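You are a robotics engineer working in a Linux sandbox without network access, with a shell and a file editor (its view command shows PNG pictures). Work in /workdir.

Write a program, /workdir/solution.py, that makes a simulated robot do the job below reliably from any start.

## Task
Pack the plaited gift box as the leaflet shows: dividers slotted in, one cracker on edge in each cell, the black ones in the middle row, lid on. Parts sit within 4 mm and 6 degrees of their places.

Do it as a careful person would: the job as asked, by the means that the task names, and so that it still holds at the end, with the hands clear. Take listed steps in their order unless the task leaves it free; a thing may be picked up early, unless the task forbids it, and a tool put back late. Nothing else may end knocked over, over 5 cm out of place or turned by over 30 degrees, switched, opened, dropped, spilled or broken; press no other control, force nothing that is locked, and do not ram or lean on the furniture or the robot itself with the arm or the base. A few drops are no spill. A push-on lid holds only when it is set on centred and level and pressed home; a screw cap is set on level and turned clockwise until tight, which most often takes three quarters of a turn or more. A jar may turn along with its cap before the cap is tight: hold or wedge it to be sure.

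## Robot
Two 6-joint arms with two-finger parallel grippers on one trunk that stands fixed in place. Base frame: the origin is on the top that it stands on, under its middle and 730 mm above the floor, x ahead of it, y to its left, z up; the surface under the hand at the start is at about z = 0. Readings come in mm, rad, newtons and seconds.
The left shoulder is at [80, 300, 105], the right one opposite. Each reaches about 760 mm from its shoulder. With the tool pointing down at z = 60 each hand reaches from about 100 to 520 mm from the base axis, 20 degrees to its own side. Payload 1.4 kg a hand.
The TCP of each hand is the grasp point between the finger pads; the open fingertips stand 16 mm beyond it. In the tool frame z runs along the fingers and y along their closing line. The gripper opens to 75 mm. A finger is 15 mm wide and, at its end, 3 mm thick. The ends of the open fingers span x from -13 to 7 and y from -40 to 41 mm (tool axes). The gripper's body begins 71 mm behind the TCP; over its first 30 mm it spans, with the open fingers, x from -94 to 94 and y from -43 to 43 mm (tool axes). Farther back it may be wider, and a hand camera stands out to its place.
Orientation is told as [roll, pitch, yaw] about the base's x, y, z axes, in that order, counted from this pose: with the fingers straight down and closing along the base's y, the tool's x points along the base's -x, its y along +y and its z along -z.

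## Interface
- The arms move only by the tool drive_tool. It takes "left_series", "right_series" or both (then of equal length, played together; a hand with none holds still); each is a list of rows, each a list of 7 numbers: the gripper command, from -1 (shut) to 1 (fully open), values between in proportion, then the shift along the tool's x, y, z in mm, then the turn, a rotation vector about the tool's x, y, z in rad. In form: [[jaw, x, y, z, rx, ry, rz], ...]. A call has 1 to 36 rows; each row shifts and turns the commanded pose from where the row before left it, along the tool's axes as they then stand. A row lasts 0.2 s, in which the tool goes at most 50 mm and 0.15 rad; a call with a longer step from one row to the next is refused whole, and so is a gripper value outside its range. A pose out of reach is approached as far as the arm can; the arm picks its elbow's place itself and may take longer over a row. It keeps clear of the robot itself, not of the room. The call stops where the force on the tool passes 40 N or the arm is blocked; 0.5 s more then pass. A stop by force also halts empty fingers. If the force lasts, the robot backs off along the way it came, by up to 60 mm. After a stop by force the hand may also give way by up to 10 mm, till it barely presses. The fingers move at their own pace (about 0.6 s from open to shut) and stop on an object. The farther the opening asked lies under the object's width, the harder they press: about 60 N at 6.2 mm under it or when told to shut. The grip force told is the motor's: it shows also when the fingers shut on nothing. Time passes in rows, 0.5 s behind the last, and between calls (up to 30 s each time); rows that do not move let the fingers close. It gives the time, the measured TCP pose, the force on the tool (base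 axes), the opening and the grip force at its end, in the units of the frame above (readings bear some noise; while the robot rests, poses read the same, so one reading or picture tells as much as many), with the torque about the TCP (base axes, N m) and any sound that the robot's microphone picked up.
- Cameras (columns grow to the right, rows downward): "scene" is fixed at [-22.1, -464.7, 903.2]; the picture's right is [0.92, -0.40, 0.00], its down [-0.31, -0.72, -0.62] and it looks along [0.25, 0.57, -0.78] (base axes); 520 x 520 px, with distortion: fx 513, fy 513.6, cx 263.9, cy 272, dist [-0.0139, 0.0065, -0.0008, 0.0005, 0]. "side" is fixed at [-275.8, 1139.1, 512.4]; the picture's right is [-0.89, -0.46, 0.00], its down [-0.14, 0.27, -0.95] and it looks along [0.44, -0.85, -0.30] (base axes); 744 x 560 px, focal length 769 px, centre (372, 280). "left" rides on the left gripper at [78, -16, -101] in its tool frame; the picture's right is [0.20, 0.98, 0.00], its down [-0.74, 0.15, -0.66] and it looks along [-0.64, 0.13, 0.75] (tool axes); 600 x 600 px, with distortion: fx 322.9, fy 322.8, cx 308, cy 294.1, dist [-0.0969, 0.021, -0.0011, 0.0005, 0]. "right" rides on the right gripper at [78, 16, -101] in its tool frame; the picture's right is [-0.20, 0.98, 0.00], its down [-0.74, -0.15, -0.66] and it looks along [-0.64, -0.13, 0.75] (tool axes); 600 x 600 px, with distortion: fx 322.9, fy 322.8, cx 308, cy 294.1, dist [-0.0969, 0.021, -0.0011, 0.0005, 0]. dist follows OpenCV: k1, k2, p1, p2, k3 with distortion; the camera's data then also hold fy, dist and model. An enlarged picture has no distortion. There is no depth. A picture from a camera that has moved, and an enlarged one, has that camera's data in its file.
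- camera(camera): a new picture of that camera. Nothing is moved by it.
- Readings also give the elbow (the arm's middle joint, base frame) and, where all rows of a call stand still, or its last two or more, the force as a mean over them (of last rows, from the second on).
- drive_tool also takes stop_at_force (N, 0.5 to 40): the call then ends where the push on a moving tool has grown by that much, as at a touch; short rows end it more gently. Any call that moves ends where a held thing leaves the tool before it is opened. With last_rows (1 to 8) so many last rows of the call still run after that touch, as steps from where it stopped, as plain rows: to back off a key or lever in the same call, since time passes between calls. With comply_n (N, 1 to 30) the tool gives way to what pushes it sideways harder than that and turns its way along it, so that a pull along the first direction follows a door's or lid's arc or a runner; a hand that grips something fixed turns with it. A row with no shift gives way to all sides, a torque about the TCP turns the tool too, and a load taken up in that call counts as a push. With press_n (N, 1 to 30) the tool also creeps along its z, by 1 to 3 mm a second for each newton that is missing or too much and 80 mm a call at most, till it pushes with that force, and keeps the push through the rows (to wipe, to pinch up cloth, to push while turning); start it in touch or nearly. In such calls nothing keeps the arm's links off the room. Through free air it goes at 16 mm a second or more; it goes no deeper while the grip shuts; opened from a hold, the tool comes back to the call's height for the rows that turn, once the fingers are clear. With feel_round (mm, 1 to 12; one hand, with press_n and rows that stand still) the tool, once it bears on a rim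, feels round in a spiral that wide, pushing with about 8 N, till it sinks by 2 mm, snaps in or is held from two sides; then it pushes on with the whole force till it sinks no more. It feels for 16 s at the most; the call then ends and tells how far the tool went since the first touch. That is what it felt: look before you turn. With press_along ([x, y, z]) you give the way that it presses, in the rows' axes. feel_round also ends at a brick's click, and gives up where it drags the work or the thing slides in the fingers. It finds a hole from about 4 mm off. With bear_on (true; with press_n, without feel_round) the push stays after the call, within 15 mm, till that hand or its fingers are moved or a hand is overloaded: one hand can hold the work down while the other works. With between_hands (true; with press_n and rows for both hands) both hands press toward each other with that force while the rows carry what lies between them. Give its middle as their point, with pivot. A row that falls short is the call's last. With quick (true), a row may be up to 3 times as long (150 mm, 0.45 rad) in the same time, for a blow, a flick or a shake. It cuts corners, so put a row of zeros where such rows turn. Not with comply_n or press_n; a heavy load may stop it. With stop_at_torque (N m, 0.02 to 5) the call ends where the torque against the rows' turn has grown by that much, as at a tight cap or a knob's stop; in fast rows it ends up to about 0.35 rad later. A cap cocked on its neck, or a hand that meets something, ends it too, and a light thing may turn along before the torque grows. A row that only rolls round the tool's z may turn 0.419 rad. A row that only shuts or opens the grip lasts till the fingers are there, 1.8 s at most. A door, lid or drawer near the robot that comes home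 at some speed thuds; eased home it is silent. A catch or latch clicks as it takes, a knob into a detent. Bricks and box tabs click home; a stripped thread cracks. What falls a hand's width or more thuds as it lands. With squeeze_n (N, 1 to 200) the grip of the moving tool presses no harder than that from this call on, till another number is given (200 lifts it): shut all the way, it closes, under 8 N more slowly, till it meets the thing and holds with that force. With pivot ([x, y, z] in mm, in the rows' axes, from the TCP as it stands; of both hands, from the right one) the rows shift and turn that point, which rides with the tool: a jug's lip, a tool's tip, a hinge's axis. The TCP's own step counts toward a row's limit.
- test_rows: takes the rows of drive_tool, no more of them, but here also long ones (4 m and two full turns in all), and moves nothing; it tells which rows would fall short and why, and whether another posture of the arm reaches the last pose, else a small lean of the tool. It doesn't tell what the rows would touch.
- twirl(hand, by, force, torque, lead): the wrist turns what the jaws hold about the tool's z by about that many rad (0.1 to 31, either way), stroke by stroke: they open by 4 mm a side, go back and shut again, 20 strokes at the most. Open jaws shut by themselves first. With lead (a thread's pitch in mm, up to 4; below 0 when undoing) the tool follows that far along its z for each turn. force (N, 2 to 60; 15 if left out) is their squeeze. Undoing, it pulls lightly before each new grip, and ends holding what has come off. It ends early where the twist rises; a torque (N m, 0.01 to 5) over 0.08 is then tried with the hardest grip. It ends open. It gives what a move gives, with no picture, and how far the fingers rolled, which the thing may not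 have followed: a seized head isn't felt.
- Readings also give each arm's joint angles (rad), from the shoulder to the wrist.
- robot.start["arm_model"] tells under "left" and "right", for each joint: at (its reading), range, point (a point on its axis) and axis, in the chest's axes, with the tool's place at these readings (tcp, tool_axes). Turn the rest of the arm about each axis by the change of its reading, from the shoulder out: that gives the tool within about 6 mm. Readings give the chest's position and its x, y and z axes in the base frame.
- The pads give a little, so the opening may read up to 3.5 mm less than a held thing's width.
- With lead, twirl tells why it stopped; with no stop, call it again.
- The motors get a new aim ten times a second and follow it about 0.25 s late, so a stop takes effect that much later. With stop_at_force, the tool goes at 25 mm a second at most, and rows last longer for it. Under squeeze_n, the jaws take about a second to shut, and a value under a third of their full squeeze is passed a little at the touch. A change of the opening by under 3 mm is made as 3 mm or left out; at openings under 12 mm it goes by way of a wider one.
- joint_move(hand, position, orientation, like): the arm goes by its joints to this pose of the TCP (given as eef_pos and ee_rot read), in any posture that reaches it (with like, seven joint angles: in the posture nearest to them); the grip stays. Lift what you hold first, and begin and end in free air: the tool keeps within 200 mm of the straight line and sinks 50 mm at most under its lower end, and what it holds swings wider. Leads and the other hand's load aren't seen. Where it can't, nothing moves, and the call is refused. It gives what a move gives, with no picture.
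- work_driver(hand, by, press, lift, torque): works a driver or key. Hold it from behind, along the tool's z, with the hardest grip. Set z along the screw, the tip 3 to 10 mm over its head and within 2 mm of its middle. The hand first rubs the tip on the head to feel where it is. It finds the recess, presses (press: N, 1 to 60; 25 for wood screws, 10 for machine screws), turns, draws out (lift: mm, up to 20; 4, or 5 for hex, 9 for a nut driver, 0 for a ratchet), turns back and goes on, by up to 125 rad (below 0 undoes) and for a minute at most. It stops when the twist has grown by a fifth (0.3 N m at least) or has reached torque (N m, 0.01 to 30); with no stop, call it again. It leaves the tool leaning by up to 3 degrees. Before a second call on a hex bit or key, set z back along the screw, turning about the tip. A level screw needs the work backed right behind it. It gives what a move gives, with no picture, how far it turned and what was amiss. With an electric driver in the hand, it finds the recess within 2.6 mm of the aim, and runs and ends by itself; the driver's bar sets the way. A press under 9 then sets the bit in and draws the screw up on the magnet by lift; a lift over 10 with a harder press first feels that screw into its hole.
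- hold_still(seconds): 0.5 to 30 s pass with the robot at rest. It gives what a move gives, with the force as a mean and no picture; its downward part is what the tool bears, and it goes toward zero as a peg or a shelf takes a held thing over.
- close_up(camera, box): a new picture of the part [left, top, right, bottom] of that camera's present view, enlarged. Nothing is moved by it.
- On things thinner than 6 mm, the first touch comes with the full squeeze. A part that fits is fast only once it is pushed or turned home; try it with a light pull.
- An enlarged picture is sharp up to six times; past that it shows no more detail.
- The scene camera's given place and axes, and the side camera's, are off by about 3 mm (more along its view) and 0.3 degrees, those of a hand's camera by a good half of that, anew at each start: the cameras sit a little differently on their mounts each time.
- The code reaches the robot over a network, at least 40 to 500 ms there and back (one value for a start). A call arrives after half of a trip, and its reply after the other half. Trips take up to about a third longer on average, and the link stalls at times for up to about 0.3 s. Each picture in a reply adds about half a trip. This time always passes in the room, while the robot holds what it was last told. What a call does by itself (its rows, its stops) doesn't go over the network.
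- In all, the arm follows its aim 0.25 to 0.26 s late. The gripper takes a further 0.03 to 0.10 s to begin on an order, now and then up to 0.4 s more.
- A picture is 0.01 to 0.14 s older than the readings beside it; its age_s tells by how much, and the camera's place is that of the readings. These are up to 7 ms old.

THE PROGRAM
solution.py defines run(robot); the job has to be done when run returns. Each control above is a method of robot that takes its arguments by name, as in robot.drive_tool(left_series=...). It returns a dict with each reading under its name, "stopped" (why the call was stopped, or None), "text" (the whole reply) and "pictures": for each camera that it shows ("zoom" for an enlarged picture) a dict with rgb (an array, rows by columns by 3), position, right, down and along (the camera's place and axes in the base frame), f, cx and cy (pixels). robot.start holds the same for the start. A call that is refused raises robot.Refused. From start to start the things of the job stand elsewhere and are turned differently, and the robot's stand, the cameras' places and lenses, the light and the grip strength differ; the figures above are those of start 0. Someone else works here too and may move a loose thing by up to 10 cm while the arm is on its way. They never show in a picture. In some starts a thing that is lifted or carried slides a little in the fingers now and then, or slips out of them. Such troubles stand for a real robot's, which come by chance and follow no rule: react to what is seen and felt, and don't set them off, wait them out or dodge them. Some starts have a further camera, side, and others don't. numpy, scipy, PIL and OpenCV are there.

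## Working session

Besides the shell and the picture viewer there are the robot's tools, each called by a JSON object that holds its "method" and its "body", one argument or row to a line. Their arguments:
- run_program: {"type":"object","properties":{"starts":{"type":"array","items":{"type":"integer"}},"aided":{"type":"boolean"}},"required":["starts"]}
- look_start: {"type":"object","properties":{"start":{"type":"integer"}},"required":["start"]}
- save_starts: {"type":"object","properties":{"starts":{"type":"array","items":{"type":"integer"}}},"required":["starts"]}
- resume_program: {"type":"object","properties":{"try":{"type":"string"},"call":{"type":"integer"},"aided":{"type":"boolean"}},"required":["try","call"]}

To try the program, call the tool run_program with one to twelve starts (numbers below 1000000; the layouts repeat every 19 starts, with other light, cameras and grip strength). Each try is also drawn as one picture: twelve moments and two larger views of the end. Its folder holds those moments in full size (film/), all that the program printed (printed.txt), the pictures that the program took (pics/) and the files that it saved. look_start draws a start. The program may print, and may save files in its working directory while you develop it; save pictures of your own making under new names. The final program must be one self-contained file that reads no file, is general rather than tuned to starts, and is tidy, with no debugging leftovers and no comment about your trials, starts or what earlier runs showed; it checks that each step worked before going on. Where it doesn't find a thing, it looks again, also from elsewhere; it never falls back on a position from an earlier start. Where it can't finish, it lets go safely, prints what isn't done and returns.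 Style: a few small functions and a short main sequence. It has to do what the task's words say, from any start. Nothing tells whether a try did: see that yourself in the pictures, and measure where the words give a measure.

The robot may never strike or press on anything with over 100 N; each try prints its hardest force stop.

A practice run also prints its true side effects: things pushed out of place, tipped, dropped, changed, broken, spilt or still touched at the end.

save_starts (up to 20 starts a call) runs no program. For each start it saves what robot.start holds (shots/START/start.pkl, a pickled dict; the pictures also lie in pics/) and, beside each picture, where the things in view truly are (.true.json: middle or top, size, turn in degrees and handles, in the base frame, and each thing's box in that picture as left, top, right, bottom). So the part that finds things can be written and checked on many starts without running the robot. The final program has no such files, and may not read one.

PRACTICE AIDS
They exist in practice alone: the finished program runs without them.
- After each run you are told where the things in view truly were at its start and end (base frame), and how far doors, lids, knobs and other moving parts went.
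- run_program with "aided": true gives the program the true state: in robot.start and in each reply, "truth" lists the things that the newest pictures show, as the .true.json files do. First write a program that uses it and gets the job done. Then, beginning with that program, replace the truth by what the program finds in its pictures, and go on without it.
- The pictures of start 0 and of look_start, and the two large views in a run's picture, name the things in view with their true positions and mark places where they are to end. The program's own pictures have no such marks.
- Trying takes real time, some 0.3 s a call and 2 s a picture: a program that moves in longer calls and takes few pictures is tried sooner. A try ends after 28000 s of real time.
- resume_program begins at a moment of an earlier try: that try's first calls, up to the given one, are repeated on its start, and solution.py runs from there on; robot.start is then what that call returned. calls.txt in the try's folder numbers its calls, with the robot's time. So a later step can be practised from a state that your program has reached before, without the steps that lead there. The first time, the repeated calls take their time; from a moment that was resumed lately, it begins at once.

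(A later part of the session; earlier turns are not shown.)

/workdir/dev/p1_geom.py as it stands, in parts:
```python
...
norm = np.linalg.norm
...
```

{"method": "run_program", "body": {
  "starts": [488,489,490,491,492,493,494,495,496,497,498,499],
  "aided": false
}}

```text
start 488: the program ran to its end; ended at 1158 s after 822 calls; force stops 0; side effects: none; picture: runs/079_start488/film.png
truly, at the start (base frame, mm): plaited lid middle [453.0, -162.0, 36.0], turned -99.0 degrees; long cream divider middle [444.0, 61.0, 27.0], turned -94.0 degrees; long cream divider middle [482.0, 58.0, 27.0], turned -94.0 degrees; short brown divider middle [406.0, 64.0, 27.0], turned -94.0 degrees; black fried cracker middle [225.0, 144.0, 38.0], turned -95.0 degrees; yellow fried cracker middle [281.0, 139.0, 38.0], turned -95.0 degrees; pink fried cracker middle [337.0, 135.0, 38.0], turned -95.0 degrees; pink fried cracker middle [202.0, -291.0, 38.0], turned -121.0 degrees; black fried cracker middle [250.0, -320.0, 38.0], turned -121.0 degrees; yellow fried cracker middle [298.0, -349.0, 38.0], turned -121.0 degrees; clear lid middle [445.0, 340.0, 13.0], turned -90.0 degrees; orange crank wheel middle [308.0, 295.0, 23.0], turned -90.0 degrees; white gear middle [320.0, 390.0, 6.0], turned -90.0 degrees; cooling stand middle [250.0, -320.0, 17.0], turned -121.0 degrees; brass bush middle [235.0, 320.0, 5.0], turned -90.0 degrees; red rubber pad middle [245.0, 395.0, 5.0], turned -90.0 degrees
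truly, at the end (base frame, mm): plaited lid middle [292.0, -81.0, 78.0], turned -90.0 degrees; long cream divider middle [309.0, -80.0, 32.0], turned -90.0 degrees; long cream divider middle [274.0, -80.0, 32.0], turned -90.0 degrees; short brown divider middle [291.0, -80.0, 32.0], turned 0.0 degrees; black fried cracker middle [293.0, -41.0, 44.0], turned -90.0 degrees; yellow fried cracker middle [327.0, -40.0, 44.0], turned -90.0 degrees; pink fried cracker middle [256.0, -40.0, 44.0], turned -90.0 degrees; pink fried cracker middle [256.0, -120.0, 44.0], turned -90.0 degrees; black fried cracker middle [291.0, -120.0, 44.0], turned -90.0 degrees; yellow fried cracker middle [326.0, -120.0, 44.0], turned -90.0 degrees

start 489: the program ran to its end; ended at 1564 s after 970 calls; force stops 0; side effects: none; picture: runs/079_start489/film.png
truly, at the start (base frame, mm): plaited lid middle [437.0, -190.0, 36.0], turned -75.0 degrees; long cream divider middle [463.0, 172.0, 27.0], turned -78.0 degrees; long cream divider middle [500.0, 180.0, 27.0], turned -78.0 degrees; short brown divider middle [426.0, 164.0, 27.0], turned -78.0 degrees; black fried cracker middle [161.0, 236.0, 38.0], turned -89.0 degrees; yellow fried cracker middle [217.0, 238.0, 38.0], turned -89.0 degrees; pink fried cracker middle [273.0, 239.0, 38.0], turned -89.0 degrees; pink fried cracker middle [193.0, -200.0, 38.0], turned -66.0 degrees; black fried cracker middle [244.0, -178.0, 38.0], turned -66.0 degrees; yellow fried cracker middle [295.0, -155.0, 38.0], turned -66.0 degrees; orange crank wheel middle [308.0, 395.0, 23.0], turned -90.0 degrees; slotted block middle [463.0, 172.0, 9.0], turned -78.0 degrees; clear lid middle [445.0, 440.0, 13.0], turned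 -90.0 degrees; cooling stand middle [217.0, 238.0, 17.0], turned -89.0 degrees; cooling stand middle [244.0, -178.0, 17.0], turned -66.0 degrees; brass bush middle [235.0, 420.0, 5.0], turned -90.0 degrees
truly, at the end (base frame, mm): plaited lid middle [291.0, 19.0, 78.0], turned 90.0 degrees; long cream divider middle [308.0, 20.0, 32.0], turned -90.0 degrees; long cream divider middle [273.0, 19.0, 32.0], turned -90.0 degrees; short brown divider middle [290.0, 19.0, 32.0], turned 0.0 degrees; black fried cracker middle [290.0, 59.0, 43.0], turned -90.0 degrees; yellow fried cracker middle [326.0, 60.0, 44.0], turned -90.0 degrees; pink fried cracker middle [255.0, 59.0, 44.0], turned -90.0 degrees; pink fried cracker middle [257.0, -22.0, 44.0], turned -90.0 degrees; black fried cracker middle [291.0, -20.0, 44.0], turned -90.0 degrees; yellow fried cracker middle [326.0, -21.0, 44.0], turned 90.0 degrees

start 490: the program ran to its end; ended at 1079 s after 813 calls; force stops 0; side effects: none; picture: runs/079_start490/film.png
truly, at the start (base frame, mm): plaited lid middle [456.0, -377.0, 36.0], turned 81.0 degrees; long cream divider middle [450.0, -138.0, 27.0], turned -92.0 degrees; long cream divider middle [488.0, -139.0, 27.0], turned -92.0 degrees; short brown divider middle [412.0, -137.0, 27.0], turned -92.0 degrees; black fried cracker middle [239.0, -180.0, 38.0], turned -63.0 degrees; yellow fried cracker middle [289.0, -154.0, 38.0], turned -63.0 degrees; pink fried cracker middle [339.0, -128.0, 38.0], turned -63.0 degrees; pink fried cracker middle [138.0, -570.0, 38.0], turned -119.0 degrees; black fried cracker middle [188.0, -597.0, 38.0], turned -119.0 degrees; yellow fried cracker middle [237.0, -624.0, 38.0],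 turned -119.0 degrees; blue gear bridge middle [405.0, 311.0, 19.0], turned -90.0 degrees; spinner base middle [295.0, 311.0, 77.0], turned -90.0 degrees; green axle cap middle [480.0, 240.0, 9.0], turned -90.0 degrees; plaited gift box middle [290.0, -380.0, 32.0], turned -90.0 degrees; small yellow gear middle [485.0, 170.0, 12.0], turned -90.0 degrees; slotted block middle [450.0, -138.0, 9.0], turned -92.0 degrees
truly, at the end (base frame, mm): plaited lid middle [290.0, -381.0, 78.0], turned 90.0 degrees; long cream divider middle [308.0, -381.0, 32.0], turned 90.0 degrees; long cream divider middle [273.0, -380.0, 32.0], turned 90.0 degrees; short brown divider middle [291.0, -380.0, 32.0], turned 180.0 degrees; black fried cracker middle [292.0, -341.0, 44.0], turned -90.0 degrees; yellow fried cracker middle [326.0, -341.0, 44.0], turned -90.0 degrees; pink fried cracker middle [257.0, -341.0, 44.0], turned -90.0 degrees; pink fried cracker middle [255.0, -421.0, 44.0], turned -90.0 degrees; black fried cracker middle [290.0, -421.0, 44.0], turned -90.0 degrees; yellow fried cracker middle [324.0, -421.0, 44.0], turned -91.0 degrees

start 491: the program ran to its end; ended at 1266 s after 853 calls; force stops 0; side effects: none; picture: runs/079_start491/film.png
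truly, at the start (base frame, mm): plaited lid middle [420.0, -230.0, 36.0], turned -90.0 degrees; long cream divider middle [385.0, 186.0, 27.0], turned -93.0 degrees; long cream divider middle [423.0, 184.0, 27.0], turned -93.0 degrees; short brown divider middle [347.0, 188.0, 27.0], turned -93.0 degrees; black fried cracker middle [172.0, 220.0, 38.0], turned -112.0 degrees; yellow fried cracker middle [224.0, 199.0, 38.0], turned -112.0 degrees; pink fried cracker middle [276.0, 178.0, 38.0], turned -112.0 degrees; pink fried cracker middle [206.0, -266.0, 38.0], turned -70.0 degrees; black fried cracker middle [258.0, -247.0, 38.0], turned -70.0 degrees; yellow fried cracker middle [311.0, -227.0, 38.0], turned -70.0 degrees; clear lid middle [395.0, 390.0, 13.0], turned -90.0 degrees; slotted block middle [385.0, 186.0, 9.0], turned -93.0 degrees; cooling stand middle [258.0, -247.0, 17.0], turned -70.0 degrees; orange crank wheel middle [258.0, 345.0, 23.0], turned -90.0 degrees; white gear middle [270.0, 440.0, 6.0], turned -90.0 degrees; cooling stand middle [224.0, 199.0, 17.0], turned -112.0 degrees
truly, at the end (base frame, mm): plaited lid middle [242.0, -32.0, 78.0], turned -90.0 degrees; long cream divider middle [258.0, -32.0, 32.0], turned -90.0 degrees; long cream divider middle [224.0, -32.0, 32.0], turned -90.0 degrees; short brown divider middle [241.0, -32.0, 32.0], turned -1.0 degrees; black fried cracker middle [241.0, 9.0, 44.0], turned -90.0 degrees; yellow fried cracker middle [275.0, 9.0, 44.0], turned -90.0 degrees; pink fried cracker middle [206.0, 7.0, 44.0], turned -90.0 degrees; pink fried cracker middle [207.0, -70.0, 44.0], turned 90.0 degrees; black fried cracker middle [241.0, -72.0, 44.0], turned 90.0 degrees

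start 492: the program ran to its end; ended at 1399 s after 828 calls; force stops 0; side effects: none; picture: runs/079_start492/film.png
truly, at the start (base frame, mm): plaited lid middle [441.0, -96.0, 36.0], turned -96.0 degrees; long cream divider middle [449.0, 204.0, 27.0], turned -99.0 degrees; long cream divider middle [486.0, 199.0, 27.0], turned -99.0 degrees; short brown divider middle [411.0, 210.0, 27.0], turned -99.0 degrees; black fried cracker middle [180.0, 247.0, 38.0], turned -93.0 degrees; yellow fried cracker middle [236.0, 244.0, 38.0], turned -93.0 degrees; pink fried cracker middle [292.0, 241.0, 38.0], turned -93.0 degrees; pink fried cracker middle [173.0, -175.0, 38.0], turned -93.0 degrees; black fried cracker middle [228.0, -178.0, 38.0], turned -93.0 degrees; yellow fried cracker middle [284.0, -181.0, 38.0], turned -93.0 degrees; slotted block middle [449.0, 204.0, 9.0], turned -99.0 degrees; orange crank wheel middle [308.0, 395.0, 23.0], turned -90.0 degrees; clear lid middle [445.0, 440.0, 13.0], turned -90.0 degrees; cooling stand middle [236.0, 244.0, 17.0], turned -93.0 degrees; brass bush middle [235.0, 420.0, 5.0], turned -90.0 degrees; cooling stand middle [228.0, -178.0, 17.0], turned -93.0 degrees
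truly, at the end (base frame, mm): plaited lid middle [290.0, 18.0, 78.0], turned -91.0 degrees; long cream divider middle [308.0, 19.0, 32.0], turned -91.0 degrees; long cream divider middle [272.0, 20.0, 32.0], turned -91.0 degrees; short brown divider middle [290.0, 20.0, 32.0], turned -1.0 degrees; black fried cracker middle [291.0, 59.0, 44.0], turned -90.0 degrees; yellow fried cracker middle [326.0, 59.0, 44.0], turned -91.0 degrees; pink fried cracker middle [256.0, 59.0, 44.0], turned -91.0 degrees; pink fried cracker middle [255.0, -20.0, 44.0], turned -91.0 degrees

start 493: the program ran to its end; ended at 1195 s after 833 calls; force stops 0; side effects: none; picture: runs/079_start493/film.png
truly, at the start (base frame, mm): plaited lid middle [420.0, -230.0, 36.0], turned -90.0 degrees; long cream divider middle [405.0, 144.0, 27.0], turned -96.0 degrees; long cream divider middle [443.0, 140.0, 27.0], turned -96.0 degrees; short brown divider middle [367.0, 148.0, 27.0], turned -96.0 degrees; black fried cracker middle [184.0, 181.0, 38.0], turned -66.0 degrees; yellow fried cracker middle [235.0, 204.0, 38.0], turned -66.0 degrees; pink fried cracker middle [286.0, 226.0, 38.0], turned -66.0 degrees; pink fried cracker middle [211.0, -221.0, 38.0], turned -84.0 degrees; black fried cracker middle [266.0, -215.0, 38.0], turned -84.0 degrees; yellow fried cracker middle [322.0, -210.0, 38.0], turned -84.0 degrees; clear lid middle [395.0, 390.0, 13.0], turned -90.0 degrees; orange crank wheel middle [258.0, 345.0, 23.0], turned -90.0 degrees; slotted block middle [405.0, 144.0, 9.0], turned -96.0 degrees; cooling stand middle [266.0, -215.0, 17.0], turned -84.0 degrees; cooling stand middle [235.0, 204.0, 17.0], turned -66.0 degrees; white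 gear middle [270.0, 440.0, 6.0], turned -90.0 degrees
truly, at the end (base frame, mm): plaited lid middle [239.0, -32.0, 78.0], turned -90.0 degrees; long cream divider middle [256.0, -31.0, 32.0], turned -90.0 degrees; long cream divider middle [221.0, -31.0, 32.0], turned -90.0 degrees; short brown divider middle [238.0, -31.0, 32.0], turned 0.0 degrees; black fried cracker middle [239.0, 9.0, 44.0], turned -90.0 degrees; yellow fried cracker middle [275.0, 9.0, 44.0], turned -90.0 degrees; pink fried cracker middle [205.0, -73.0, 44.0], turned -90.0 degrees; pink fried cracker middle [204.0, 9.0, 44.0], turned -90.0 degrees; black fried cracker middle [239.0, -71.0, 44.0], turned -91.0 degrees; yellow fried cracker middle [272.0, -72.0, 44.0], turned -90.0 degrees

start 494: the program ran to its end; ended at 1194 s after 814 calls; force stops 0; side effects: none; picture: runs/079_start494/film.png
truly, at the start (base frame, mm): plaited lid middle [433.0, -148.0, 36.0], turned -78.0 degrees; long cream divider middle [449.0, 294.0, 27.0], turned -95.0 degrees; long cream divider middle [487.0, 290.0, 27.0], turned -95.0 degrees; short brown divider middle [411.0, 297.0, 27.0], turned -95.0 degrees; black fried cracker middle [149.0, 237.0, 38.0], turned -73.0 degrees; yellow fried cracker middle [202.0, 254.0, 38.0], turned -73.0 degrees; pink fried cracker middle [255.0, 271.0, 38.0], turned -73.0 degrees; pink fried cracker middle [134.0, -159.0, 38.0], turned -60.0 degrees; black fried cracker middle [183.0, -131.0, 38.0], turned -60.0 degrees; yellow fried cracker middle [231.0, -102.0, 38.0], turned -60.0 degrees; slotted block middle [449.0, 294.0, 9.0], turned -95.0 degrees; orange crank wheel middle [308.0, 445.0, 23.0], turned -90.0 degrees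; cooling stand middle [202.0, 254.0, 17.0], turned -73.0 degrees; clear lid middle [445.0, 490.0, 13.0], turned -90.0 degrees; brass bush middle [235.0, 470.0, 5.0], turned -90.0 degrees; plaited gift box middle [290.0, 70.0, 32.0], turned -90.0 degrees
truly, at the end (base frame, mm): plaited lid middle [291.0, 69.0, 78.0], turned -90.0 degrees; long cream divider middle [307.0, 69.0, 32.0], turned 90.0 degrees; long cream divider middle [272.0, 69.0, 32.0], turned 90.0 degrees; short brown divider middle [289.0, 69.0, 32.0], turned -180.0 degrees; black fried cracker middle [290.0, 109.0, 44.0], turned -90.0 degrees; yellow fried cracker middle [325.0, 111.0, 44.0], turned -90.0 degrees; pink fried cracker middle [254.0, 110.0, 43.0], turned -90.0 degrees; pink fried cracker middle [255.0, 28.0, 43.0], turned -90.0 degrees; black fried cracker middle [290.0, 31.0, 43.0], turned -90.0 degrees; yellow fried cracker middle [325.0, 30.0, 44.0], turned -90.0 degrees

start 495: the program ran to its end; ended at 1303 s after 914 calls; force stops 0; side effects: none; picture: runs/079_start495/film.png
truly, at the start (base frame, mm): plaited lid middle [448.0, -90.0, 36.0], turned -80.0 degrees; long cream divider middle [439.0, 143.0, 27.0], turned -94.0 degrees; long cream divider middle [477.0, 141.0, 27.0], turned -94.0 degrees; short brown divider middle [401.0, 145.0, 27.0], turned -94.0 degrees; black fried cracker middle [176.0, 124.0, 38.0], turned -53.0 degrees; yellow fried cracker middle [221.0, 158.0, 38.0], turned -53.0 degrees; pink fried cracker middle [266.0, 191.0, 38.0], turned -53.0 degrees; pink fried cracker middle [190.0, -185.0, 38.0], turned -116.0 degrees; black fried cracker middle [240.0, -210.0, 38.0], turned -116.0 degrees; yellow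 fried cracker middle [290.0, -235.0, 38.0], turned -116.0 degrees; orange crank wheel middle [308.0, 345.0, 23.0], turned -90.0 degrees; clear lid middle [445.0, 390.0, 13.0], turned -90.0 degrees; slotted block middle [439.0, 143.0, 9.0], turned -94.0 degrees; white gear middle [320.0, 440.0, 6.0], turned -90.0 degrees; cooling stand middle [240.0, -210.0, 17.0], turned -116.0 degrees; brass bush middle [235.0, 370.0, 5.0], turned -90.0 degrees
truly, at the end (base frame, mm): plaited lid middle [291.0, -31.0, 78.0], turned -90.0 degrees; long cream divider middle [308.0, -31.0, 32.0], turned -90.0 degrees; long cream divider middle [273.0, -31.0, 32.0], turned -90.0 degrees; short brown divider middle [291.0, -31.0, 32.0], turned 0.0 degrees; black fried cracker middle [292.0, 9.0, 44.0], turned -90.0 degrees; yellow fried cracker middle [327.0, 8.0, 44.0], turned -90.0 degrees; pink fried cracker middle [256.0, 9.0, 44.0], turned -90.0 degrees; pink fried cracker middle [255.0, -71.0, 44.0], turned -90.0 degrees; black fried cracker middle [291.0, -71.0, 44.0], turned -90.0 degrees; yellow fried cracker middle [327.0, -70.0, 44.0], turned -90.0 degrees

start 496: the program ran to its end; ended at 1182 s after 828 calls; force stops 0; side effects: none; picture: runs/079_start496/film.png
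truly, at the start (base frame, mm): plaited lid middle [457.0, -212.0, 36.0], turned -92.0 degrees; long cream divider middle [461.0, 15.0, 27.0], turned -84.0 degrees; long cream divider middle [499.0, 19.0, 27.0], turned -84.0 degrees; short brown divider middle [423.0, 11.0, 27.0], turned -84.0 degrees; black fried cracker middle [239.0, 162.0, 38.0], turned -104.0 degrees; yellow fried cracker middle [293.0, 148.0, 38.0], turned -104.0 degrees; pink fried cracker middle [348.0, 135.0, 38.0], turned -104.0 degrees; pink fried cracker middle [225.0, -293.0, 38.0], turned -71.0 degrees; black fried cracker middle [278.0, -276.0, 38.0], turned -71.0 degrees; yellow fried cracker middle [332.0, -258.0, 38.0], turned -71.0 degrees; clear lid middle [445.0, 340.0, 13.0], turned -90.0 degrees; orange crank wheel middle [308.0, 295.0, 23.0], turned -90.0 degrees; white gear middle [320.0, 390.0, 6.0], turned -90.0 degrees; cooling stand middle [278.0, -276.0, 17.0], turned -71.0 degrees; brass bush middle [235.0, 320.0, 5.0], turned -90.0 degrees; cooling stand middle [293.0, 148.0, 17.0], turned -104.0 degrees
truly, at the end (base frame, mm): plaited lid middle [291.0, -81.0, 78.0], turned -90.0 degrees; long cream divider middle [309.0, -81.0, 32.0], turned -90.0 degrees; long cream divider middle [274.0, -81.0, 32.0], turned -90.0 degrees; short brown divider middle [291.0, -81.0, 32.0], turned 0.0 degrees; black fried cracker middle [292.0, -41.0, 44.0], turned -90.0 degrees; pink fried cracker middle [257.0, -41.0, 44.0], turned -90.0 degrees; pink fried cracker middle [256.0, -120.0, 44.0], turned 90.0 degrees; black fried cracker middle [290.0, -121.0, 44.0], turned 90.0 degrees; yellow fried cracker middle [327.0, -121.0, 44.0], turned 90.0 degrees

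start 497: the program ran to its end; ended at 1263 s after 921 calls; force stops 0; side effects: none; picture: runs/079_start497/film.png
truly, at the start (base frame, mm): plaited lid middle [450.0, -299.0, 36.0], turned 100.0 degrees; long cream divider middle [464.0, 75.0, 27.0], turned -98.0 degrees; long cream divider middle [501.0, 70.0, 27.0], turned -98.0 degrees; short brown divider middle [426.0, 80.0, 27.0], turned -98.0 degrees; black fried cracker middle [134.0, 79.0, 38.0], turned -60.0 degrees; yellow fried cracker middle [183.0, 106.0, 38.0], turned -60.0 degrees; pink fried cracker middle [231.0, 134.0, 38.0], turned -60.0 degrees; pink fried cracker middle [198.0, -308.0, 38.0], turned -110.0 degrees; black fried cracker middle [251.0, -327.0, 38.0], turned -110.0 degrees; yellow fried cracker middle [304.0, -346.0, 38.0], turned -110.0 degrees; clear lid middle [445.0, 340.0, 13.0], turned -90.0 degrees; orange crank wheel middle [308.0, 295.0, 23.0], turned -90.0 degrees; white gear middle [320.0, 390.0, 6.0], turned -90.0 degrees; cooling stand middle [251.0, -327.0, 17.0], turned -110.0 degrees; brass bush middle [235.0, 320.0, 5.0], turned -90.0 degrees; red rubber pad middle [245.0, 395.0, 5.0], turned -90.0 degrees
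truly, at the end (base frame, mm): plaited lid middle [289.0, -79.0, 78.0], turned -90.0 degrees; long cream divider middle [307.0, -79.0, 32.0], turned -90.0 degrees; long cream divider middle [272.0, -80.0, 32.0], turned -90.0 degrees; short brown divider middle [289.0, -79.0, 32.0], turned 1.0 degrees; black fried cracker middle [290.0, -42.0, 44.0], turned -89.0 degrees; yellow fried cracker middle [324.0, -38.0, 44.0], turned -90.0 degrees; pink fried cracker middle [253.0, -42.0, 44.0], turned -90.0 degrees; pink fried cracker middle [255.0, -119.0, 44.0], turned 90.0 degrees; black fried cracker middle [290.0, -120.0, 44.0], turned -90.0 degrees; yellow fried cracker middle [324.0, -121.0, 44.0], turned 90.0 degrees
Trouble with the pink part: it slips out of the fingers.

start 498: the program ran to its end; ended at 1269 s after 840 calls; force stops 0; side effects: none; picture: runs/079_start498/film.png
truly, at the start (base frame, mm): plaited lid middle [468.0, -190.0, 36.0], turned -91.0 degrees; long cream divider middle [449.0, 171.0, 27.0], turned -76.0 degrees; long cream divider middle [486.0, 180.0, 27.0], turned -76.0 degrees; short brown divider middle [412.0, 162.0, 27.0], turned -76.0 degrees; black fried cracker middle [146.0, 217.0, 38.0], turned -103.0 degrees; yellow fried cracker middle [201.0, 205.0, 38.0], turned -103.0 degrees; pink fried cracker middle [256.0, 192.0, 38.0], turned -103.0 degrees; pink fried cracker middle [249.0, -229.0, 38.0], turned -71.0 degrees; black fried cracker middle [302.0, -211.0, 38.0], turned -71.0 degrees; yellow fried cracker middle [355.0, -193.0, 38.0], turned -71.0 degrees; cooling stand middle [302.0, -211.0, 17.0], turned -71.0 degrees; orange crank wheel middle [308.0, 395.0, 23.0], turned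 -90.0 degrees; slotted block middle [449.0, 171.0, 9.0], turned -76.0 degrees; clear lid middle [445.0, 440.0, 13.0], turned -90.0 degrees; brass bush middle [235.0, 420.0, 5.0], turned -90.0 degrees; white gear middle [320.0, 490.0, 6.0], turned -90.0 degrees
truly, at the end (base frame, mm): plaited lid middle [291.0, 20.0, 78.0], turned -90.0 degrees; long cream divider middle [307.0, 19.0, 32.0], turned -90.0 degrees; long cream divider middle [272.0, 19.0, 32.0], turned -90.0 degrees; short brown divider middle [290.0, 19.0, 32.0], turned 0.0 degrees; black fried cracker middle [291.0, 59.0, 44.0], turned -90.0 degrees; yellow fried cracker middle [325.0, 59.0, 44.0], turned -90.0 degrees; pink fried cracker middle [254.0, 59.0, 44.0], turned -90.0 degrees; black fried cracker middle [291.0, -20.0, 44.0], turned 90.0 degrees; yellow fried cracker middle [325.0, -22.0, 44.0], turned 90.0 degrees

start 499: the program ran to its end; ended at 1018 s after 811 calls; force stops 0; side effects: none; picture: runs/079_start499/film.png
truly, at the start (base frame, mm): plaited lid middle [436.0, -359.0, 36.0], turned -91.0 degrees; long cream divider middle [463.0, 155.0, 27.0], turned -96.0 degrees; long cream divider middle [501.0, 151.0, 27.0], turned -96.0 degrees; short brown divider middle [425.0, 159.0, 27.0], turned -96.0 degrees; black fried cracker middle [162.0, 143.0, 38.0], turned -115.0 degrees; yellow fried cracker middle [212.0, 119.0, 38.0], turned -115.0 degrees; pink fried cracker middle [263.0, 95.0, 38.0], turned -115.0 degrees; pink fried cracker middle [199.0, -292.0, 38.0], turned -95.0 degrees; black fried cracker middle [255.0, -297.0, 38.0], turned -95.0 degrees; yellow fried cracker middle [311.0, -302.0, 38.0], turned -95.0 degrees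; clear lid middle [445.0, 340.0, 13.0], turned -90.0 degrees; orange crank wheel middle [308.0, 295.0, 23.0], turned -90.0 degrees; white gear middle [320.0, 390.0, 6.0], turned -90.0 degrees; cooling stand middle [255.0, -297.0, 17.0], turned -95.0 degrees; slotted block middle [463.0, 155.0, 9.0], turned -96.0 degrees; brass bush middle [235.0, 320.0, 5.0], turned -90.0 degrees
truly, at the end (base frame, mm): plaited lid middle [290.0, -82.0, 78.0], turned 90.0 degrees; long cream divider middle [307.0, -81.0, 32.0], turned -90.0 degrees; long cream divider middle [273.0, -81.0, 32.0], turned -90.0 degrees; short brown divider middle [291.0, -82.0, 32.0], turned 0.0 degrees; black fried cracker middle [289.0, -41.0, 44.0], turned -90.0 degrees; yellow fried cracker middle [326.0, -42.0, 44.0], turned -90.0 degrees; pink fried cracker middle [256.0, -121.0, 44.0], turned -90.0 degrees; black fried cracker middle [290.0, -121.0, 44.0], turned -90.0 degrees; yellow fried cracker middle [327.0, -121.0, 44.0], turned -90.0 degrees
```

```bash
cd /workdir; cat dev/an32.py; echo ------; cat dev/an33.py; echo -----; cat dev/mont.py; ls /tmp/err076.py; ls runs/079_start492 runs/079_start492/film; ls runs/079_start492/pics | wc -l; tail -5 runs/079_start492/calls.txt | cut -c1-200
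```

```text
import sys,glob,json,os,re,pickle
G={}
exec(open('/workdir/dev/clean_075.py').read(),G); globals().update({k:v for k,v in G.items() if not k.startswith('__')})
np.set_printoptions(precision=1,suppress=True,linewidth=200)
exec(open('/tmp/err075.py').read().split('for s,')[0])
def pic(f):
    j=json.load(open(f)); j['rgb']=cv2.imread(f[:-5]+'.png')[:,:,::-1]; return j
def mount(side):
    s=-1 if side=='left' else 1
    return camera_pose(dict(position=(78,16*s,-101),right=(-.2*s,.98,0),down=(-.74,-.15*s,-.66),along=(-.64,-.13*s,.75)))
out={}
for s in map(int,sys.argv[1:]):
    lid,a,b,sh,cr=R[s]; c=np.mean([a,b,sh],0)
    fs=sorted(glob.glob(f'/workdir/runs/075_start{s}/pics/*_zoom.json'),key=lambda f:int(os.path.basename(f).split('_')[0]))
    J=[json.load(open(f)) for f in fs]; P=np.array([j['position'] for j in J]); N=[int(os.path.basename(f).split('_')[0]) for f in fs]
    trip=[i for i in range(len(fs)-5) if all(norm(P[i+k]-P[i+k+1])<3 and N[i+k+1]==N[i+k]+1 for k in(0,2,4)) and norm(P[i]-P[i+2])>60 and norm(P[i+2]-P[i+4])>60 and P[i][2]<500 and P[i+4][2]<500]
    B=upright((*c,0),-np.pi/2); box=Thing('box',BOX,B); jig=Thing('jig',JIG,upright((290,round(c[1]/10)*10,0),-np.pi/2))
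    parts=[Thing(n,LONG if n=='long' else SHORT if n=='short' else CRACKER[n],B@p) for n,p in STEPS[:-1]]
    trip=[i for i in trip if i-2 not in trip]
    print(s,'triples',[N[i] for i in trip])
    seen=[]
    for i in trip:
        left=[p for p in parts[3:] if p not in seen]
        views=[]
        for k in (1,3,5):
            v=View(pic(fs[i+k]))
            for side in('left','right'):
                T=v.pose@inv(mount(side)); v.hide([mapped(T,f+g) for f in fingers(75) for g in((1,-1.5,1),(1,1.5,1))])
            for spread,tries in((ROUGH,5),(FINE,2)):
                m,sc=fit(v,[box,jig,*parts[:3],*seen],[],frame(v.pose[:3,3]),spread,tries); v.pose=inv(m)@v.pose
            views.append(v)
        p=left[0] if left else seen[-1]
        if s==449 and N[i] in(1007,1056): p=seen[-1]
        others=[t for t in [box,jig,*parts[:3],*seen] if t is not p]
        pose,sc=hunt([evidence(v,p,others) for v in views],p.shape,[p.pose],np.diag(IN_SEAT['box']))
        t=[np.array(q)-p.pose[:2,3] for q in cr[p.name[0]] if norm(np.array(q)-p.pose[:2,3])<15]
        print('  ',N[i],p.name,(p.pose[:2,3]-c),'est',(pose-p.pose)[:3,3],'score %.2f'%sc,'true',t[0] if t else None,flush=True)
        if p not in seen: seen.append(p)
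------
import sys,glob,json,os,re,pickle
G={}
exec(open('/workdir/dev/clean_075.py').read(),G); globals().update({k:v for k,v in G.items() if not k.startswith('__')})
np.set_printoptions(precision=1,suppress=True,linewidth=200)
exec(open('/tmp/err076.py').read().split('for s,')[0])
def pic(f):
    j=json.load(open(f)); j['rgb']=cv2.imread(f[:-5]+'.png')[:,:,::-1]; return j
def mount(side):
    s=-1 if side=='left' else 1
    return camera_pose(dict(position=(78,16*s,-101),right=(-.2*s,.98,0),down=(-.74,-.15*s,-.66),along=(-.64,-.13*s,.75)))
out={}
for s in map(int,sys.argv[1:]):
    lid,a,b,sh,cr=R[s]; c=np.mean([a,b,sh],0)
    fs=sorted(glob.glob(f'/workdir/runs/076_start{s}/pics/*_zoom.json'),key=lambda f:int(os.path.basename(f).split('_')[0]))
    J=[json.load(open(f)) for f in fs]; P=np.array([j['position'] for j in J]); N=[int(os.path.basename(f).split('_')[0]) for f in fs]
    trip=[i for i in range(len(fs)-5) if all(norm(P[i+k]-P[i+k+1])<3 and N[i+k+1]==N[i+k]+1 for k in(0,2,4)) and norm(P[i]-P[i+2])>60 and norm(P[i+2]-P[i+4])>60 and P[i][2]<500 and P[i+4][2]<500]
    B=upright((*c,0),-np.pi/2); box=Thing('box',BOX,B); jig=Thing('jig',JIG,upright((290,round(c[1]/10)*10,0),-np.pi/2))
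    parts=[Thing(n,LONG if n=='long' else SHORT if n=='short' else CRACKER[n],B@p) for n,p in STEPS[:-1]]
    trip=[i for i in trip if i-2 not in trip]
    print(s,'triples',[N[i] for i in trip])
    seen=[]
    if s==457: seen=parts[3:7]; trip=trip[-2:]
    for i in trip:
        left=[p for p in parts[3:] if p not in seen]
        views=[]
        for k in (1,3,5):
            v=View(pic(fs[i+k]))
            for side in('left','right'):
                T=v.pose@inv(mount(side)); v.hide([mapped(T,f+g) for f in fingers(75) for g in((1,-1.5,1),(1,1.5,1))])
            for spread,tries in((ROUGH,5),(FINE,2)):
                m,sc=fit(v,[box,jig,*parts[:3],*seen],[],frame(v.pose[:3,3]),spread,tries); v.pose=inv(m)@v.pose
            views.append(v)
        p=left[0] if left else seen[-1]
        if s==449 and N[i] in(1007,1056): p=seen[-1]
        others=[t for t in [box,jig,*parts[:3],*seen] if t is not p]
        pose,sc=hunt([evidence(v,p,others) for v in views],p.shape,[p.pose],np.diag(IN_SEAT['box']))
        t=[np.array(q)-p.pose[:2,3] for q in cr[p.name[0]] if norm(np.array(q)-p.pose[:2,3])<15]
        print('  ',N[i],p.name,(p.pose[:2,3]-c),'est',(pose-p.pose)[:3,3],'score %.2f'%sc,'true',t[0] if t else None,flush=True)
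        if p not in seen: seen.append(p)
-----
import sys,cv2,numpy as np
d=sys.argv[1]; cols=int(sys.argv[2]); sz=int(sys.argv[3]); names=sys.argv[4:]
ims=[]
for n in names:
    im=cv2.imread(f'{d}/{n}' + ('' if n.endswith(('.png','.jpg')) else '.png'))
    if im is None: im=np.zeros((sz,sz,3),np.uint8)
    s=sz/max(im.shape[:2]); im=cv2.resize(im,None,fx=s,fy=s,interpolation=cv2.INTER_AREA); o=np.zeros((sz,sz,3),np.uint8); o[:im.shape[0],:im.shape[1]]=im[:sz,:sz]
    cv2.putText(o,n.split('/')[-1],(4,16),0,.5,(0,255,0),1); ims.append(o)
while len(ims)%cols: ims.append(np.zeros_like(ims[0]))
cv2.imwrite('/workdir/pics/a.png',np.vstack([np.hstack(ims[i:i+cols]) for i in range(0,len(ims),cols)]))
/tmp/err076.py
runs/079_start492:
calls.txt
film
film.png
pics
printed.txt
solution.py

runs/079_start492/film:
00_0s.png
01_76s.png
02_112s.png
03_162s.png
04_231s.png
05_322s.png
06_499s.png
07_691s.png
08_911s.png
09_1064s.png
10_1243s.png
11_1399s.png
624
824 1372.1 s close_up
825 1381.0 s drive_tool
826 1385.0 s drive_tool
827 1393.1 s drive_tool
828 1399.2 s drive_tool
```

```bash
cd /workdir; cat > /tmp/err079.py <<'EOF'
import numpy as np
R={
488:((292,-81),(309,-80),(274,-80),(291,-80),dict(b=[(293,-41),(291,-120)],y=[(327,-40),(326,-120)],p=[(256,-40),(256,-120)])),
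489:((291,19),(308,20),(273,19),(290,19),dict(b=[(290,59),(291,-20)],y=[(326,60),(326,-21)],p=[(255,59),(257,-22)])),
490:((290,-381),(308,-381),(273,-380),(291,-380),dict(b=[(292,-341),(290,-421)],y=[(326,-341),(324,-421)],p=[(257,-341),(255,-421)])),
491:((242,-32),(258,-32),(224,-32),(241,-32),dict(b=[(241,9),(241,-72)],y=[(275,9)],p=[(206,7),(207,-70)])),
492:((290,18),(308,19),(272,20),(290,20),dict(b=[(291,59)],y=[(326,59)],p=[(256,59),(255,-20)])),
493:((239,-32),(256,-31),(221,-31),(238,-31),dict(b=[(239,9),(239,-71)],y=[(275,9),(272,-72)],p=[(205,-73),(204,9)])),
494:((291,69),(307,69),(272,69),(289,69),dict(b=[(290,109),(290,31)],y=[(325,111),(325,30)],p=[(254,110),(255,28)])),
495:((291,-31),(308,-31),(273,-31),(291,-31),dict(b=[(292,9),(291,-71)],y=[(327,8),(327,-70)],p=[(256,9),(255,-71)])),
496:((291,-81),(309,-81),(274,-81),(291,-81),dict(b=[(292,-41),(290,-121)],y=[(327,-121)],p=[(257,-41),(256,-120)])),
497:((289,-79),(307,-79),(272,-80),(289,-79),dict(b=[(290,-42),(290,-120)],y=[(324,-38),(324,-121)],p=[(253,-42),(255,-119)])),
498:((291,20),(307,19),(272,19),(290,19),dict(b=[(291,59),(291,-20)],y=[(325,59),(325,-22)],p=[(254,59)])),
499:((290,-82),(307,-81),(273,-81),(291,-82),dict(b=[(289,-41),(290,-121)],y=[(326,-42),(327,-121)],p=[(256,-121)])),
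}
for s,(lid,a,b,sh,cr) in R.items():
    c=np.mean([a,b,sh],0); e=[]
    for k,x in dict(b=0,y=35,p=-35).items():
        for q in cr[k]:
            d=np.array(q)-c; e.append(np.hypot(d[0]-x,abs(d[1])-40.25))
    print(s,'lid %.1f'%np.linalg.norm(lid-c),'n',len(e),'worst %.1f'%max(e))
EOF
python3 /tmp/err079.py
sed -e 's/clean_075/clean_079/; s/err076/err079/; s/076_start/079_start/; s/upright((290,round(c\[1\]\/10)\*10,0)/upright((round(c[0]\/10)*10,round(c[1]\/10)*10,0)/' dev/an33.py > dev/an38.py
nproc; for s in 491 492 496 498 499; do (timeout 500 python3 dev/an38.py $s > /tmp/an38_$s.txt 2>&1 &) ; done; sleep 60; cat /tmp/an38_*.txt
```

```text
488 lid 1.2 n 6 worst 2.1
489 lid 0.7 n 6 worst 2.0
490 lid 0.9 n 6 worst 1.7
491 lid 1.0 n 5 worst 2.5
492 lid 1.7 n 4 worst 1.4
493 lid 1.2 n 6 worst 2.4
494 lid 1.7 n 6 worst 2.3
495 lid 0.3 n 6 worst 1.8
496 lid 0.3 n 5 worst 1.4
497 lid 0.5 n 6 worst 3.2
498 lid 1.7 n 5 worst 1.8
499 lid 0.7 n 5 worst 1.8
2
491 triples [293, 393, 497, 631, 731, 833]
   293 black [ 0.  40.2] est [ 0.7 -1.9  0.2] score 0.48 true [0.  0.8]
492 triples [298, 398, 500, 601, 702, 803]
   298 black [ 0.  40.2] est [ 1.7 -0.4  0. ] score 0.45 true [ 1.  -0.9]
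496 triples [295, 399, 502, 599, 705, 807]
   295 black [ 0.  40.2] est [ 2.  -0.2  0.1] score 0.50 true [ 0.7 -0.2]
498 triples [313, 419, 521, 622, 722, 821]
   313 black [ 0.  40.2] est [ 1.5  0.4 -0.4] score 0.51 true [ 1.3 -0.2]
499 triples [294, 397, 496, 593, 690, 786]
   294 black [ 0.  40.2] est [-0.4  1.7 -0.3] score 0.48 true [-1.3  0.1]
```

```bash
cd /workdir; while pgrep -f an38.py >/dev/null; do sleep 3; done; cat /tmp/an38_*.txt; for s in 491:833 492:803 496:807 498:821 499:786; do st=${s%:*}; n=${s#*:}; echo 079_start$st/pics/$((n+1))_zoom; done > /tmp/l.txt; python3 dev/mont.py runs 3 480 $(cat /tmp/l.txt)
```

```text
491 triples [293, 393, 497, 631, 731, 833]
   293 black [ 0.  40.2] est [ 0.7 -1.9  0.2] score 0.48 true [0.  0.8]
   393 black [  0.  -40.2] est [ 0.3 -0.8 -0.6] score 0.43 true [0.  0.2]
   497 yellow [35.  40.2] est [-0.1 -1.2 -0. ] score 0.30 true [-1.   0.8]
   631 yellow [ 35.  -40.2] est [-0.5 -0.  -0.7] score 0.30 true None
   731 pink [-35.   40.2] est [ 0.4 -0.7 -0.5] score 0.45 true [ 0.  -1.2]
   833 pink [-35.  -40.2] est [-2.9  0.3 -0.4] score 0.49 true [1.  2.2]
492 triples [298, 398, 500, 601, 702, 803]
   298 black [ 0.  40.2] est [ 1.7 -0.4  0. ] score 0.45 true [ 1.  -0.9]
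   398 black [  0.  -40.2] est [0.4 1.  0.2] score 0.44 true None
   500 yellow [35.  40.2] est [ 0.9  1.4 -0.1] score 0.30 true [ 1.  -0.9]
   601 yellow [ 35.  -40.2] est [2.5 1.3 0.6] score 0.34 true None
   702 pink [-35.   40.2] est [ 0.9  0.1 -0.4] score 0.50 true [ 1.  -0.9]
   803 pink [-35.  -40.2] est [ 1.1 -0.4  0.2] score 0.52 true [0.  0.6]
496 triples [295, 399, 502, 599, 705, 807]
   295 black [ 0.  40.2] est [ 2.  -0.2  0.1] score 0.50 true [ 0.7 -0.2]
   399 black [  0.  -40.2] est [-1.3 -0.1 -0.3] score 0.43 true [-1.3  0.2]
   502 yellow [35.  40.2] est [2.1 1.8 0.4] score 0.31 true None
   599 yellow [ 35.  -40.2] est [-0.1  0.3 -0.3] score 0.27 true [0.7 0.2]
   705 pink [-35.   40.2] est [ 1.8 -0.5 -0. ] score 0.45 true [ 0.7 -0.2]
   807 pink [-35.  -40.2] est [-1.3 -0.2 -0.8] score 0.43 true [-0.3  1.2]
498 triples [313, 419, 521, 622, 722, 821]
   313 black [ 0.  40.2] est [ 1.5  0.4 -0.4] score 0.51 true [ 1.3 -0.2]
   419 black [  0.  -40.2] est [ 0.2 -0.2 -0.2] score 0.42 true [1.3 1.2]
   521 yellow [35.  40.2] est [0.8 2.4 0. ] score 0.28 true [ 0.3 -0.2]
   622 yellow [ 35.  -40.2] est [-1.4  0.6 -0.4] score 0.31 true [ 0.3 -0.8]
   722 pink [-35.   40.2] est [-0.3 -0.2 -0.2] score 0.44 true [-0.7 -0.2]
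   821 pink [-35.  -40.2] est [ 0.1 -1.1 -0.2] score 0.44 true None
499 triples [294, 397, 496, 593, 690, 786]
   294 black [ 0.  40.2] est [-0.4  1.7 -0.3] score 0.48 true [-1.3  0.1]
   397 black [  0.  -40.2] est [-0.2  0.7 -0.3] score 0.47 true [-0.3  0.6]
   496 yellow [35.  40.2] est [ 1.7 -2.4  0.1] score 0.36 true [ 0.7 -0.9]
   593 yellow [ 35.  -40.2] est [1.7 0.1 0.3] score 0.30 true [1.7 0.6]
   690 pink [-35.   40.2] est [ 0.3 -1.2  0.2] score 0.48 true None
   786 pink [-35.  -40.2] est [ 0.7 -0.6 -0.1] score 0.45 true [0.7 0.6]
```

View /workdir/pics/a.png

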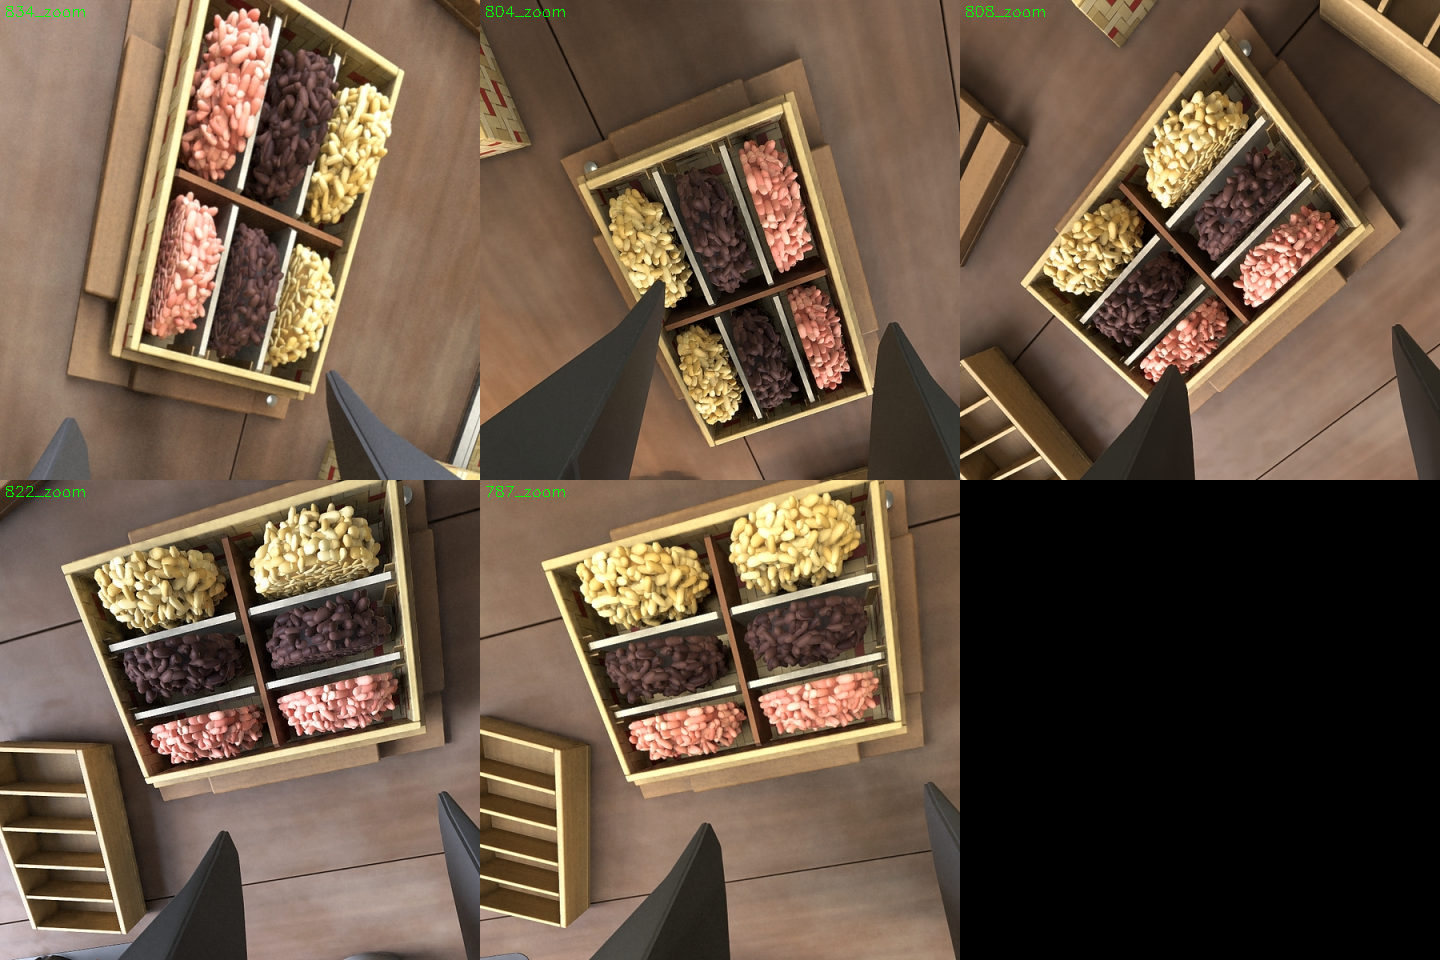

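View /workdir/runs/079_start497/film.png

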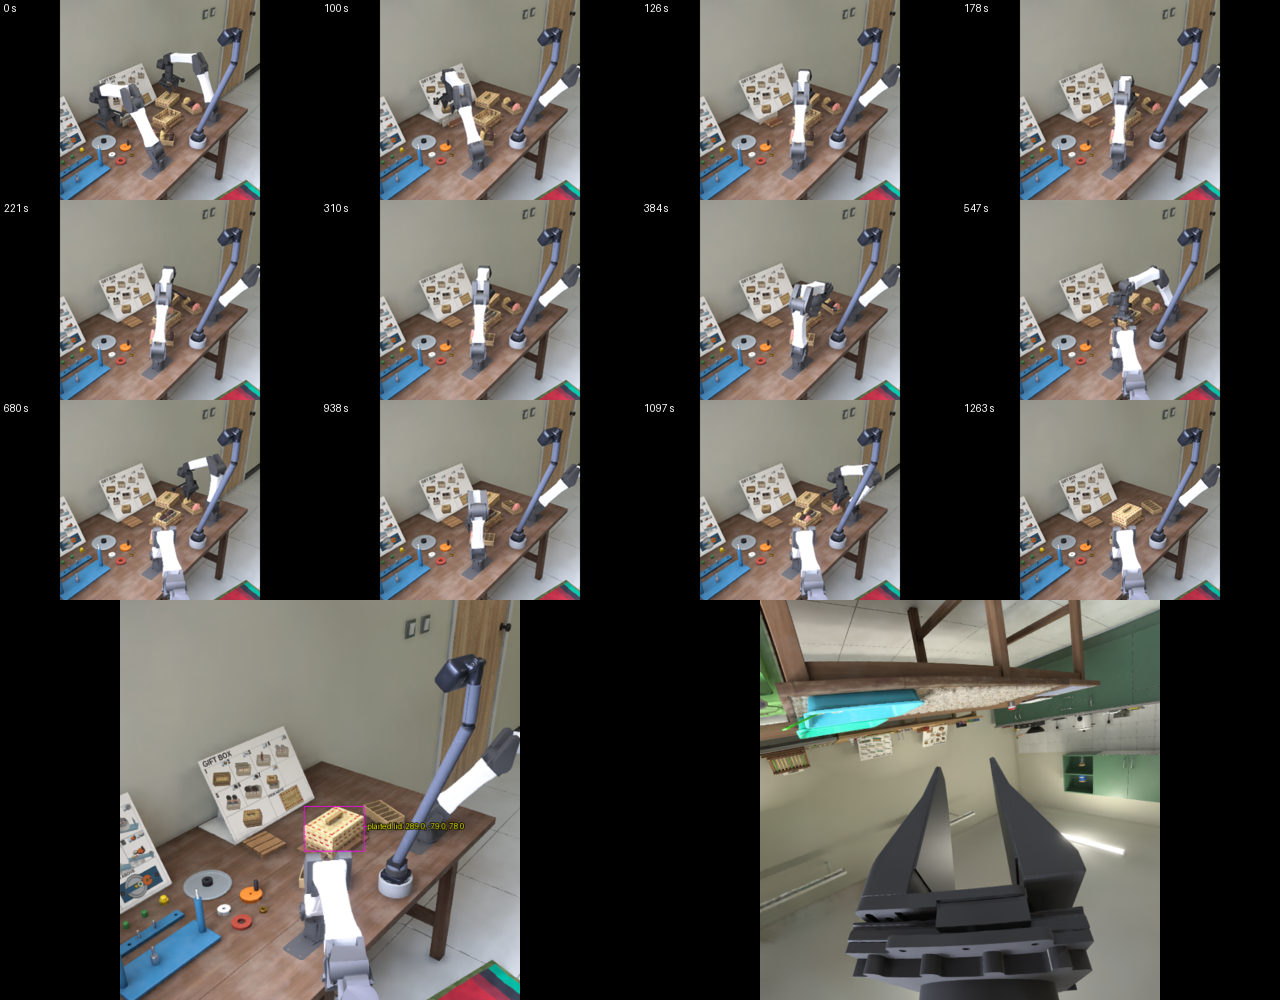

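```bash
cd /workdir; cmp solution.py runs/079_start499/solution.py && echo same_as_tried; grep -n "^import\|^from\|open(\|imread\|imwrite\|truth\|print(" solution.py; grep -n "^ *#" solution.py | cut -c1-160; head -12 solution.py; tail -12 solution.py; cat runs/079_start*/printed.txt
```

```text
same_as_tried
7:import collections
8:import contextlib
9:import functools
10:import itertools
12:import cv2
13:import numpy as np
14:from scipy.ndimage import gaussian_filter1d
15:from scipy.spatial import ConvexHull, KDTree
16:from scipy.spatial.transform import Rotation
1444:                print(f'Trouble with the {name} part: {error}.')
1464:        print(f'Stopped: {reason}. Not packed:', ', '.join(name for name, _ in STEPS[len(packer.packed):]))
44:# ---------------------------------------------------------------- poses
98:# ---------------------------------------------------------------- models of the things
100:# Colours are log(red / green), log(green / blue) and a quarter of log(green).
107:# How a part looks, in evened colours and grain: the mean and the spread.
228:# The room behind the box that is left to the leaflet's easel.
231:# What is sought on the table: how many of it, and the ways in which it may be filled.
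240:# The leaflet's steps: a part's name and its place in the box, whose y points away from the robot.
245:# The places in which a holder keeps a part upright.
250:# The ways in which a part comes to rest on the table or the box's floor.
254:# A grip, in the part's axes: the hand's pose, its way back, the part's width there, the opening on the way in,
255:# whether the part can be packed so, and its merit.
280:# How a part is handled: its grips, the opening at which it is let go, the height over its place at which it begins
281:# to enter, and the turns that leave it the same.
291:# The lid goes on with one corner first: its height, how far it stands out at that corner, and its share of the slant.
294:# Where a part is tried again, along and across its place, when it does not go in.
298:# ---------------------------------------------------------------- seeing
565:# ---------------------------------------------------------------- arms
804:# ---------------------------------------------------------------- the job
818:# Stances of a watching hand: turns round the box, distances, and heights with tilts.
856:# A way to take a part: its merit, the joints' room at the goal, the part's spin, the grip, and whether the part can be
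857:# packed so or has to change hands first.
"""Packs the plaited gift box: long dividers, short divider, black, yellow and pink crackers, lid.

Every thing has a small model of coloured convex parts. The scene camera finds the things; the hand
camera fits the same models before each grip and while a part is lowered, because the arm's own
readings are too rough for the slots. Lengths are in mm, angles in rad, poses are 4 x 4 matrices.
"""
import collections
import contextlib
import functools
import itertools

import cv2
            arm.park()


def run(robot):
    packer = Packer(robot)
    try:
        packer.survey()
        for name, place in STEPS:
            packer.pack(name, place)
    except (Hopeless, robot.Refused) as reason:
        print(f'Stopped: {reason}. Not packed:', ', '.join(name for name, _ in STEPS[len(packer.packed):]))
    packer.finish()
Trouble with the pink part: it slips out of the fingers.
```

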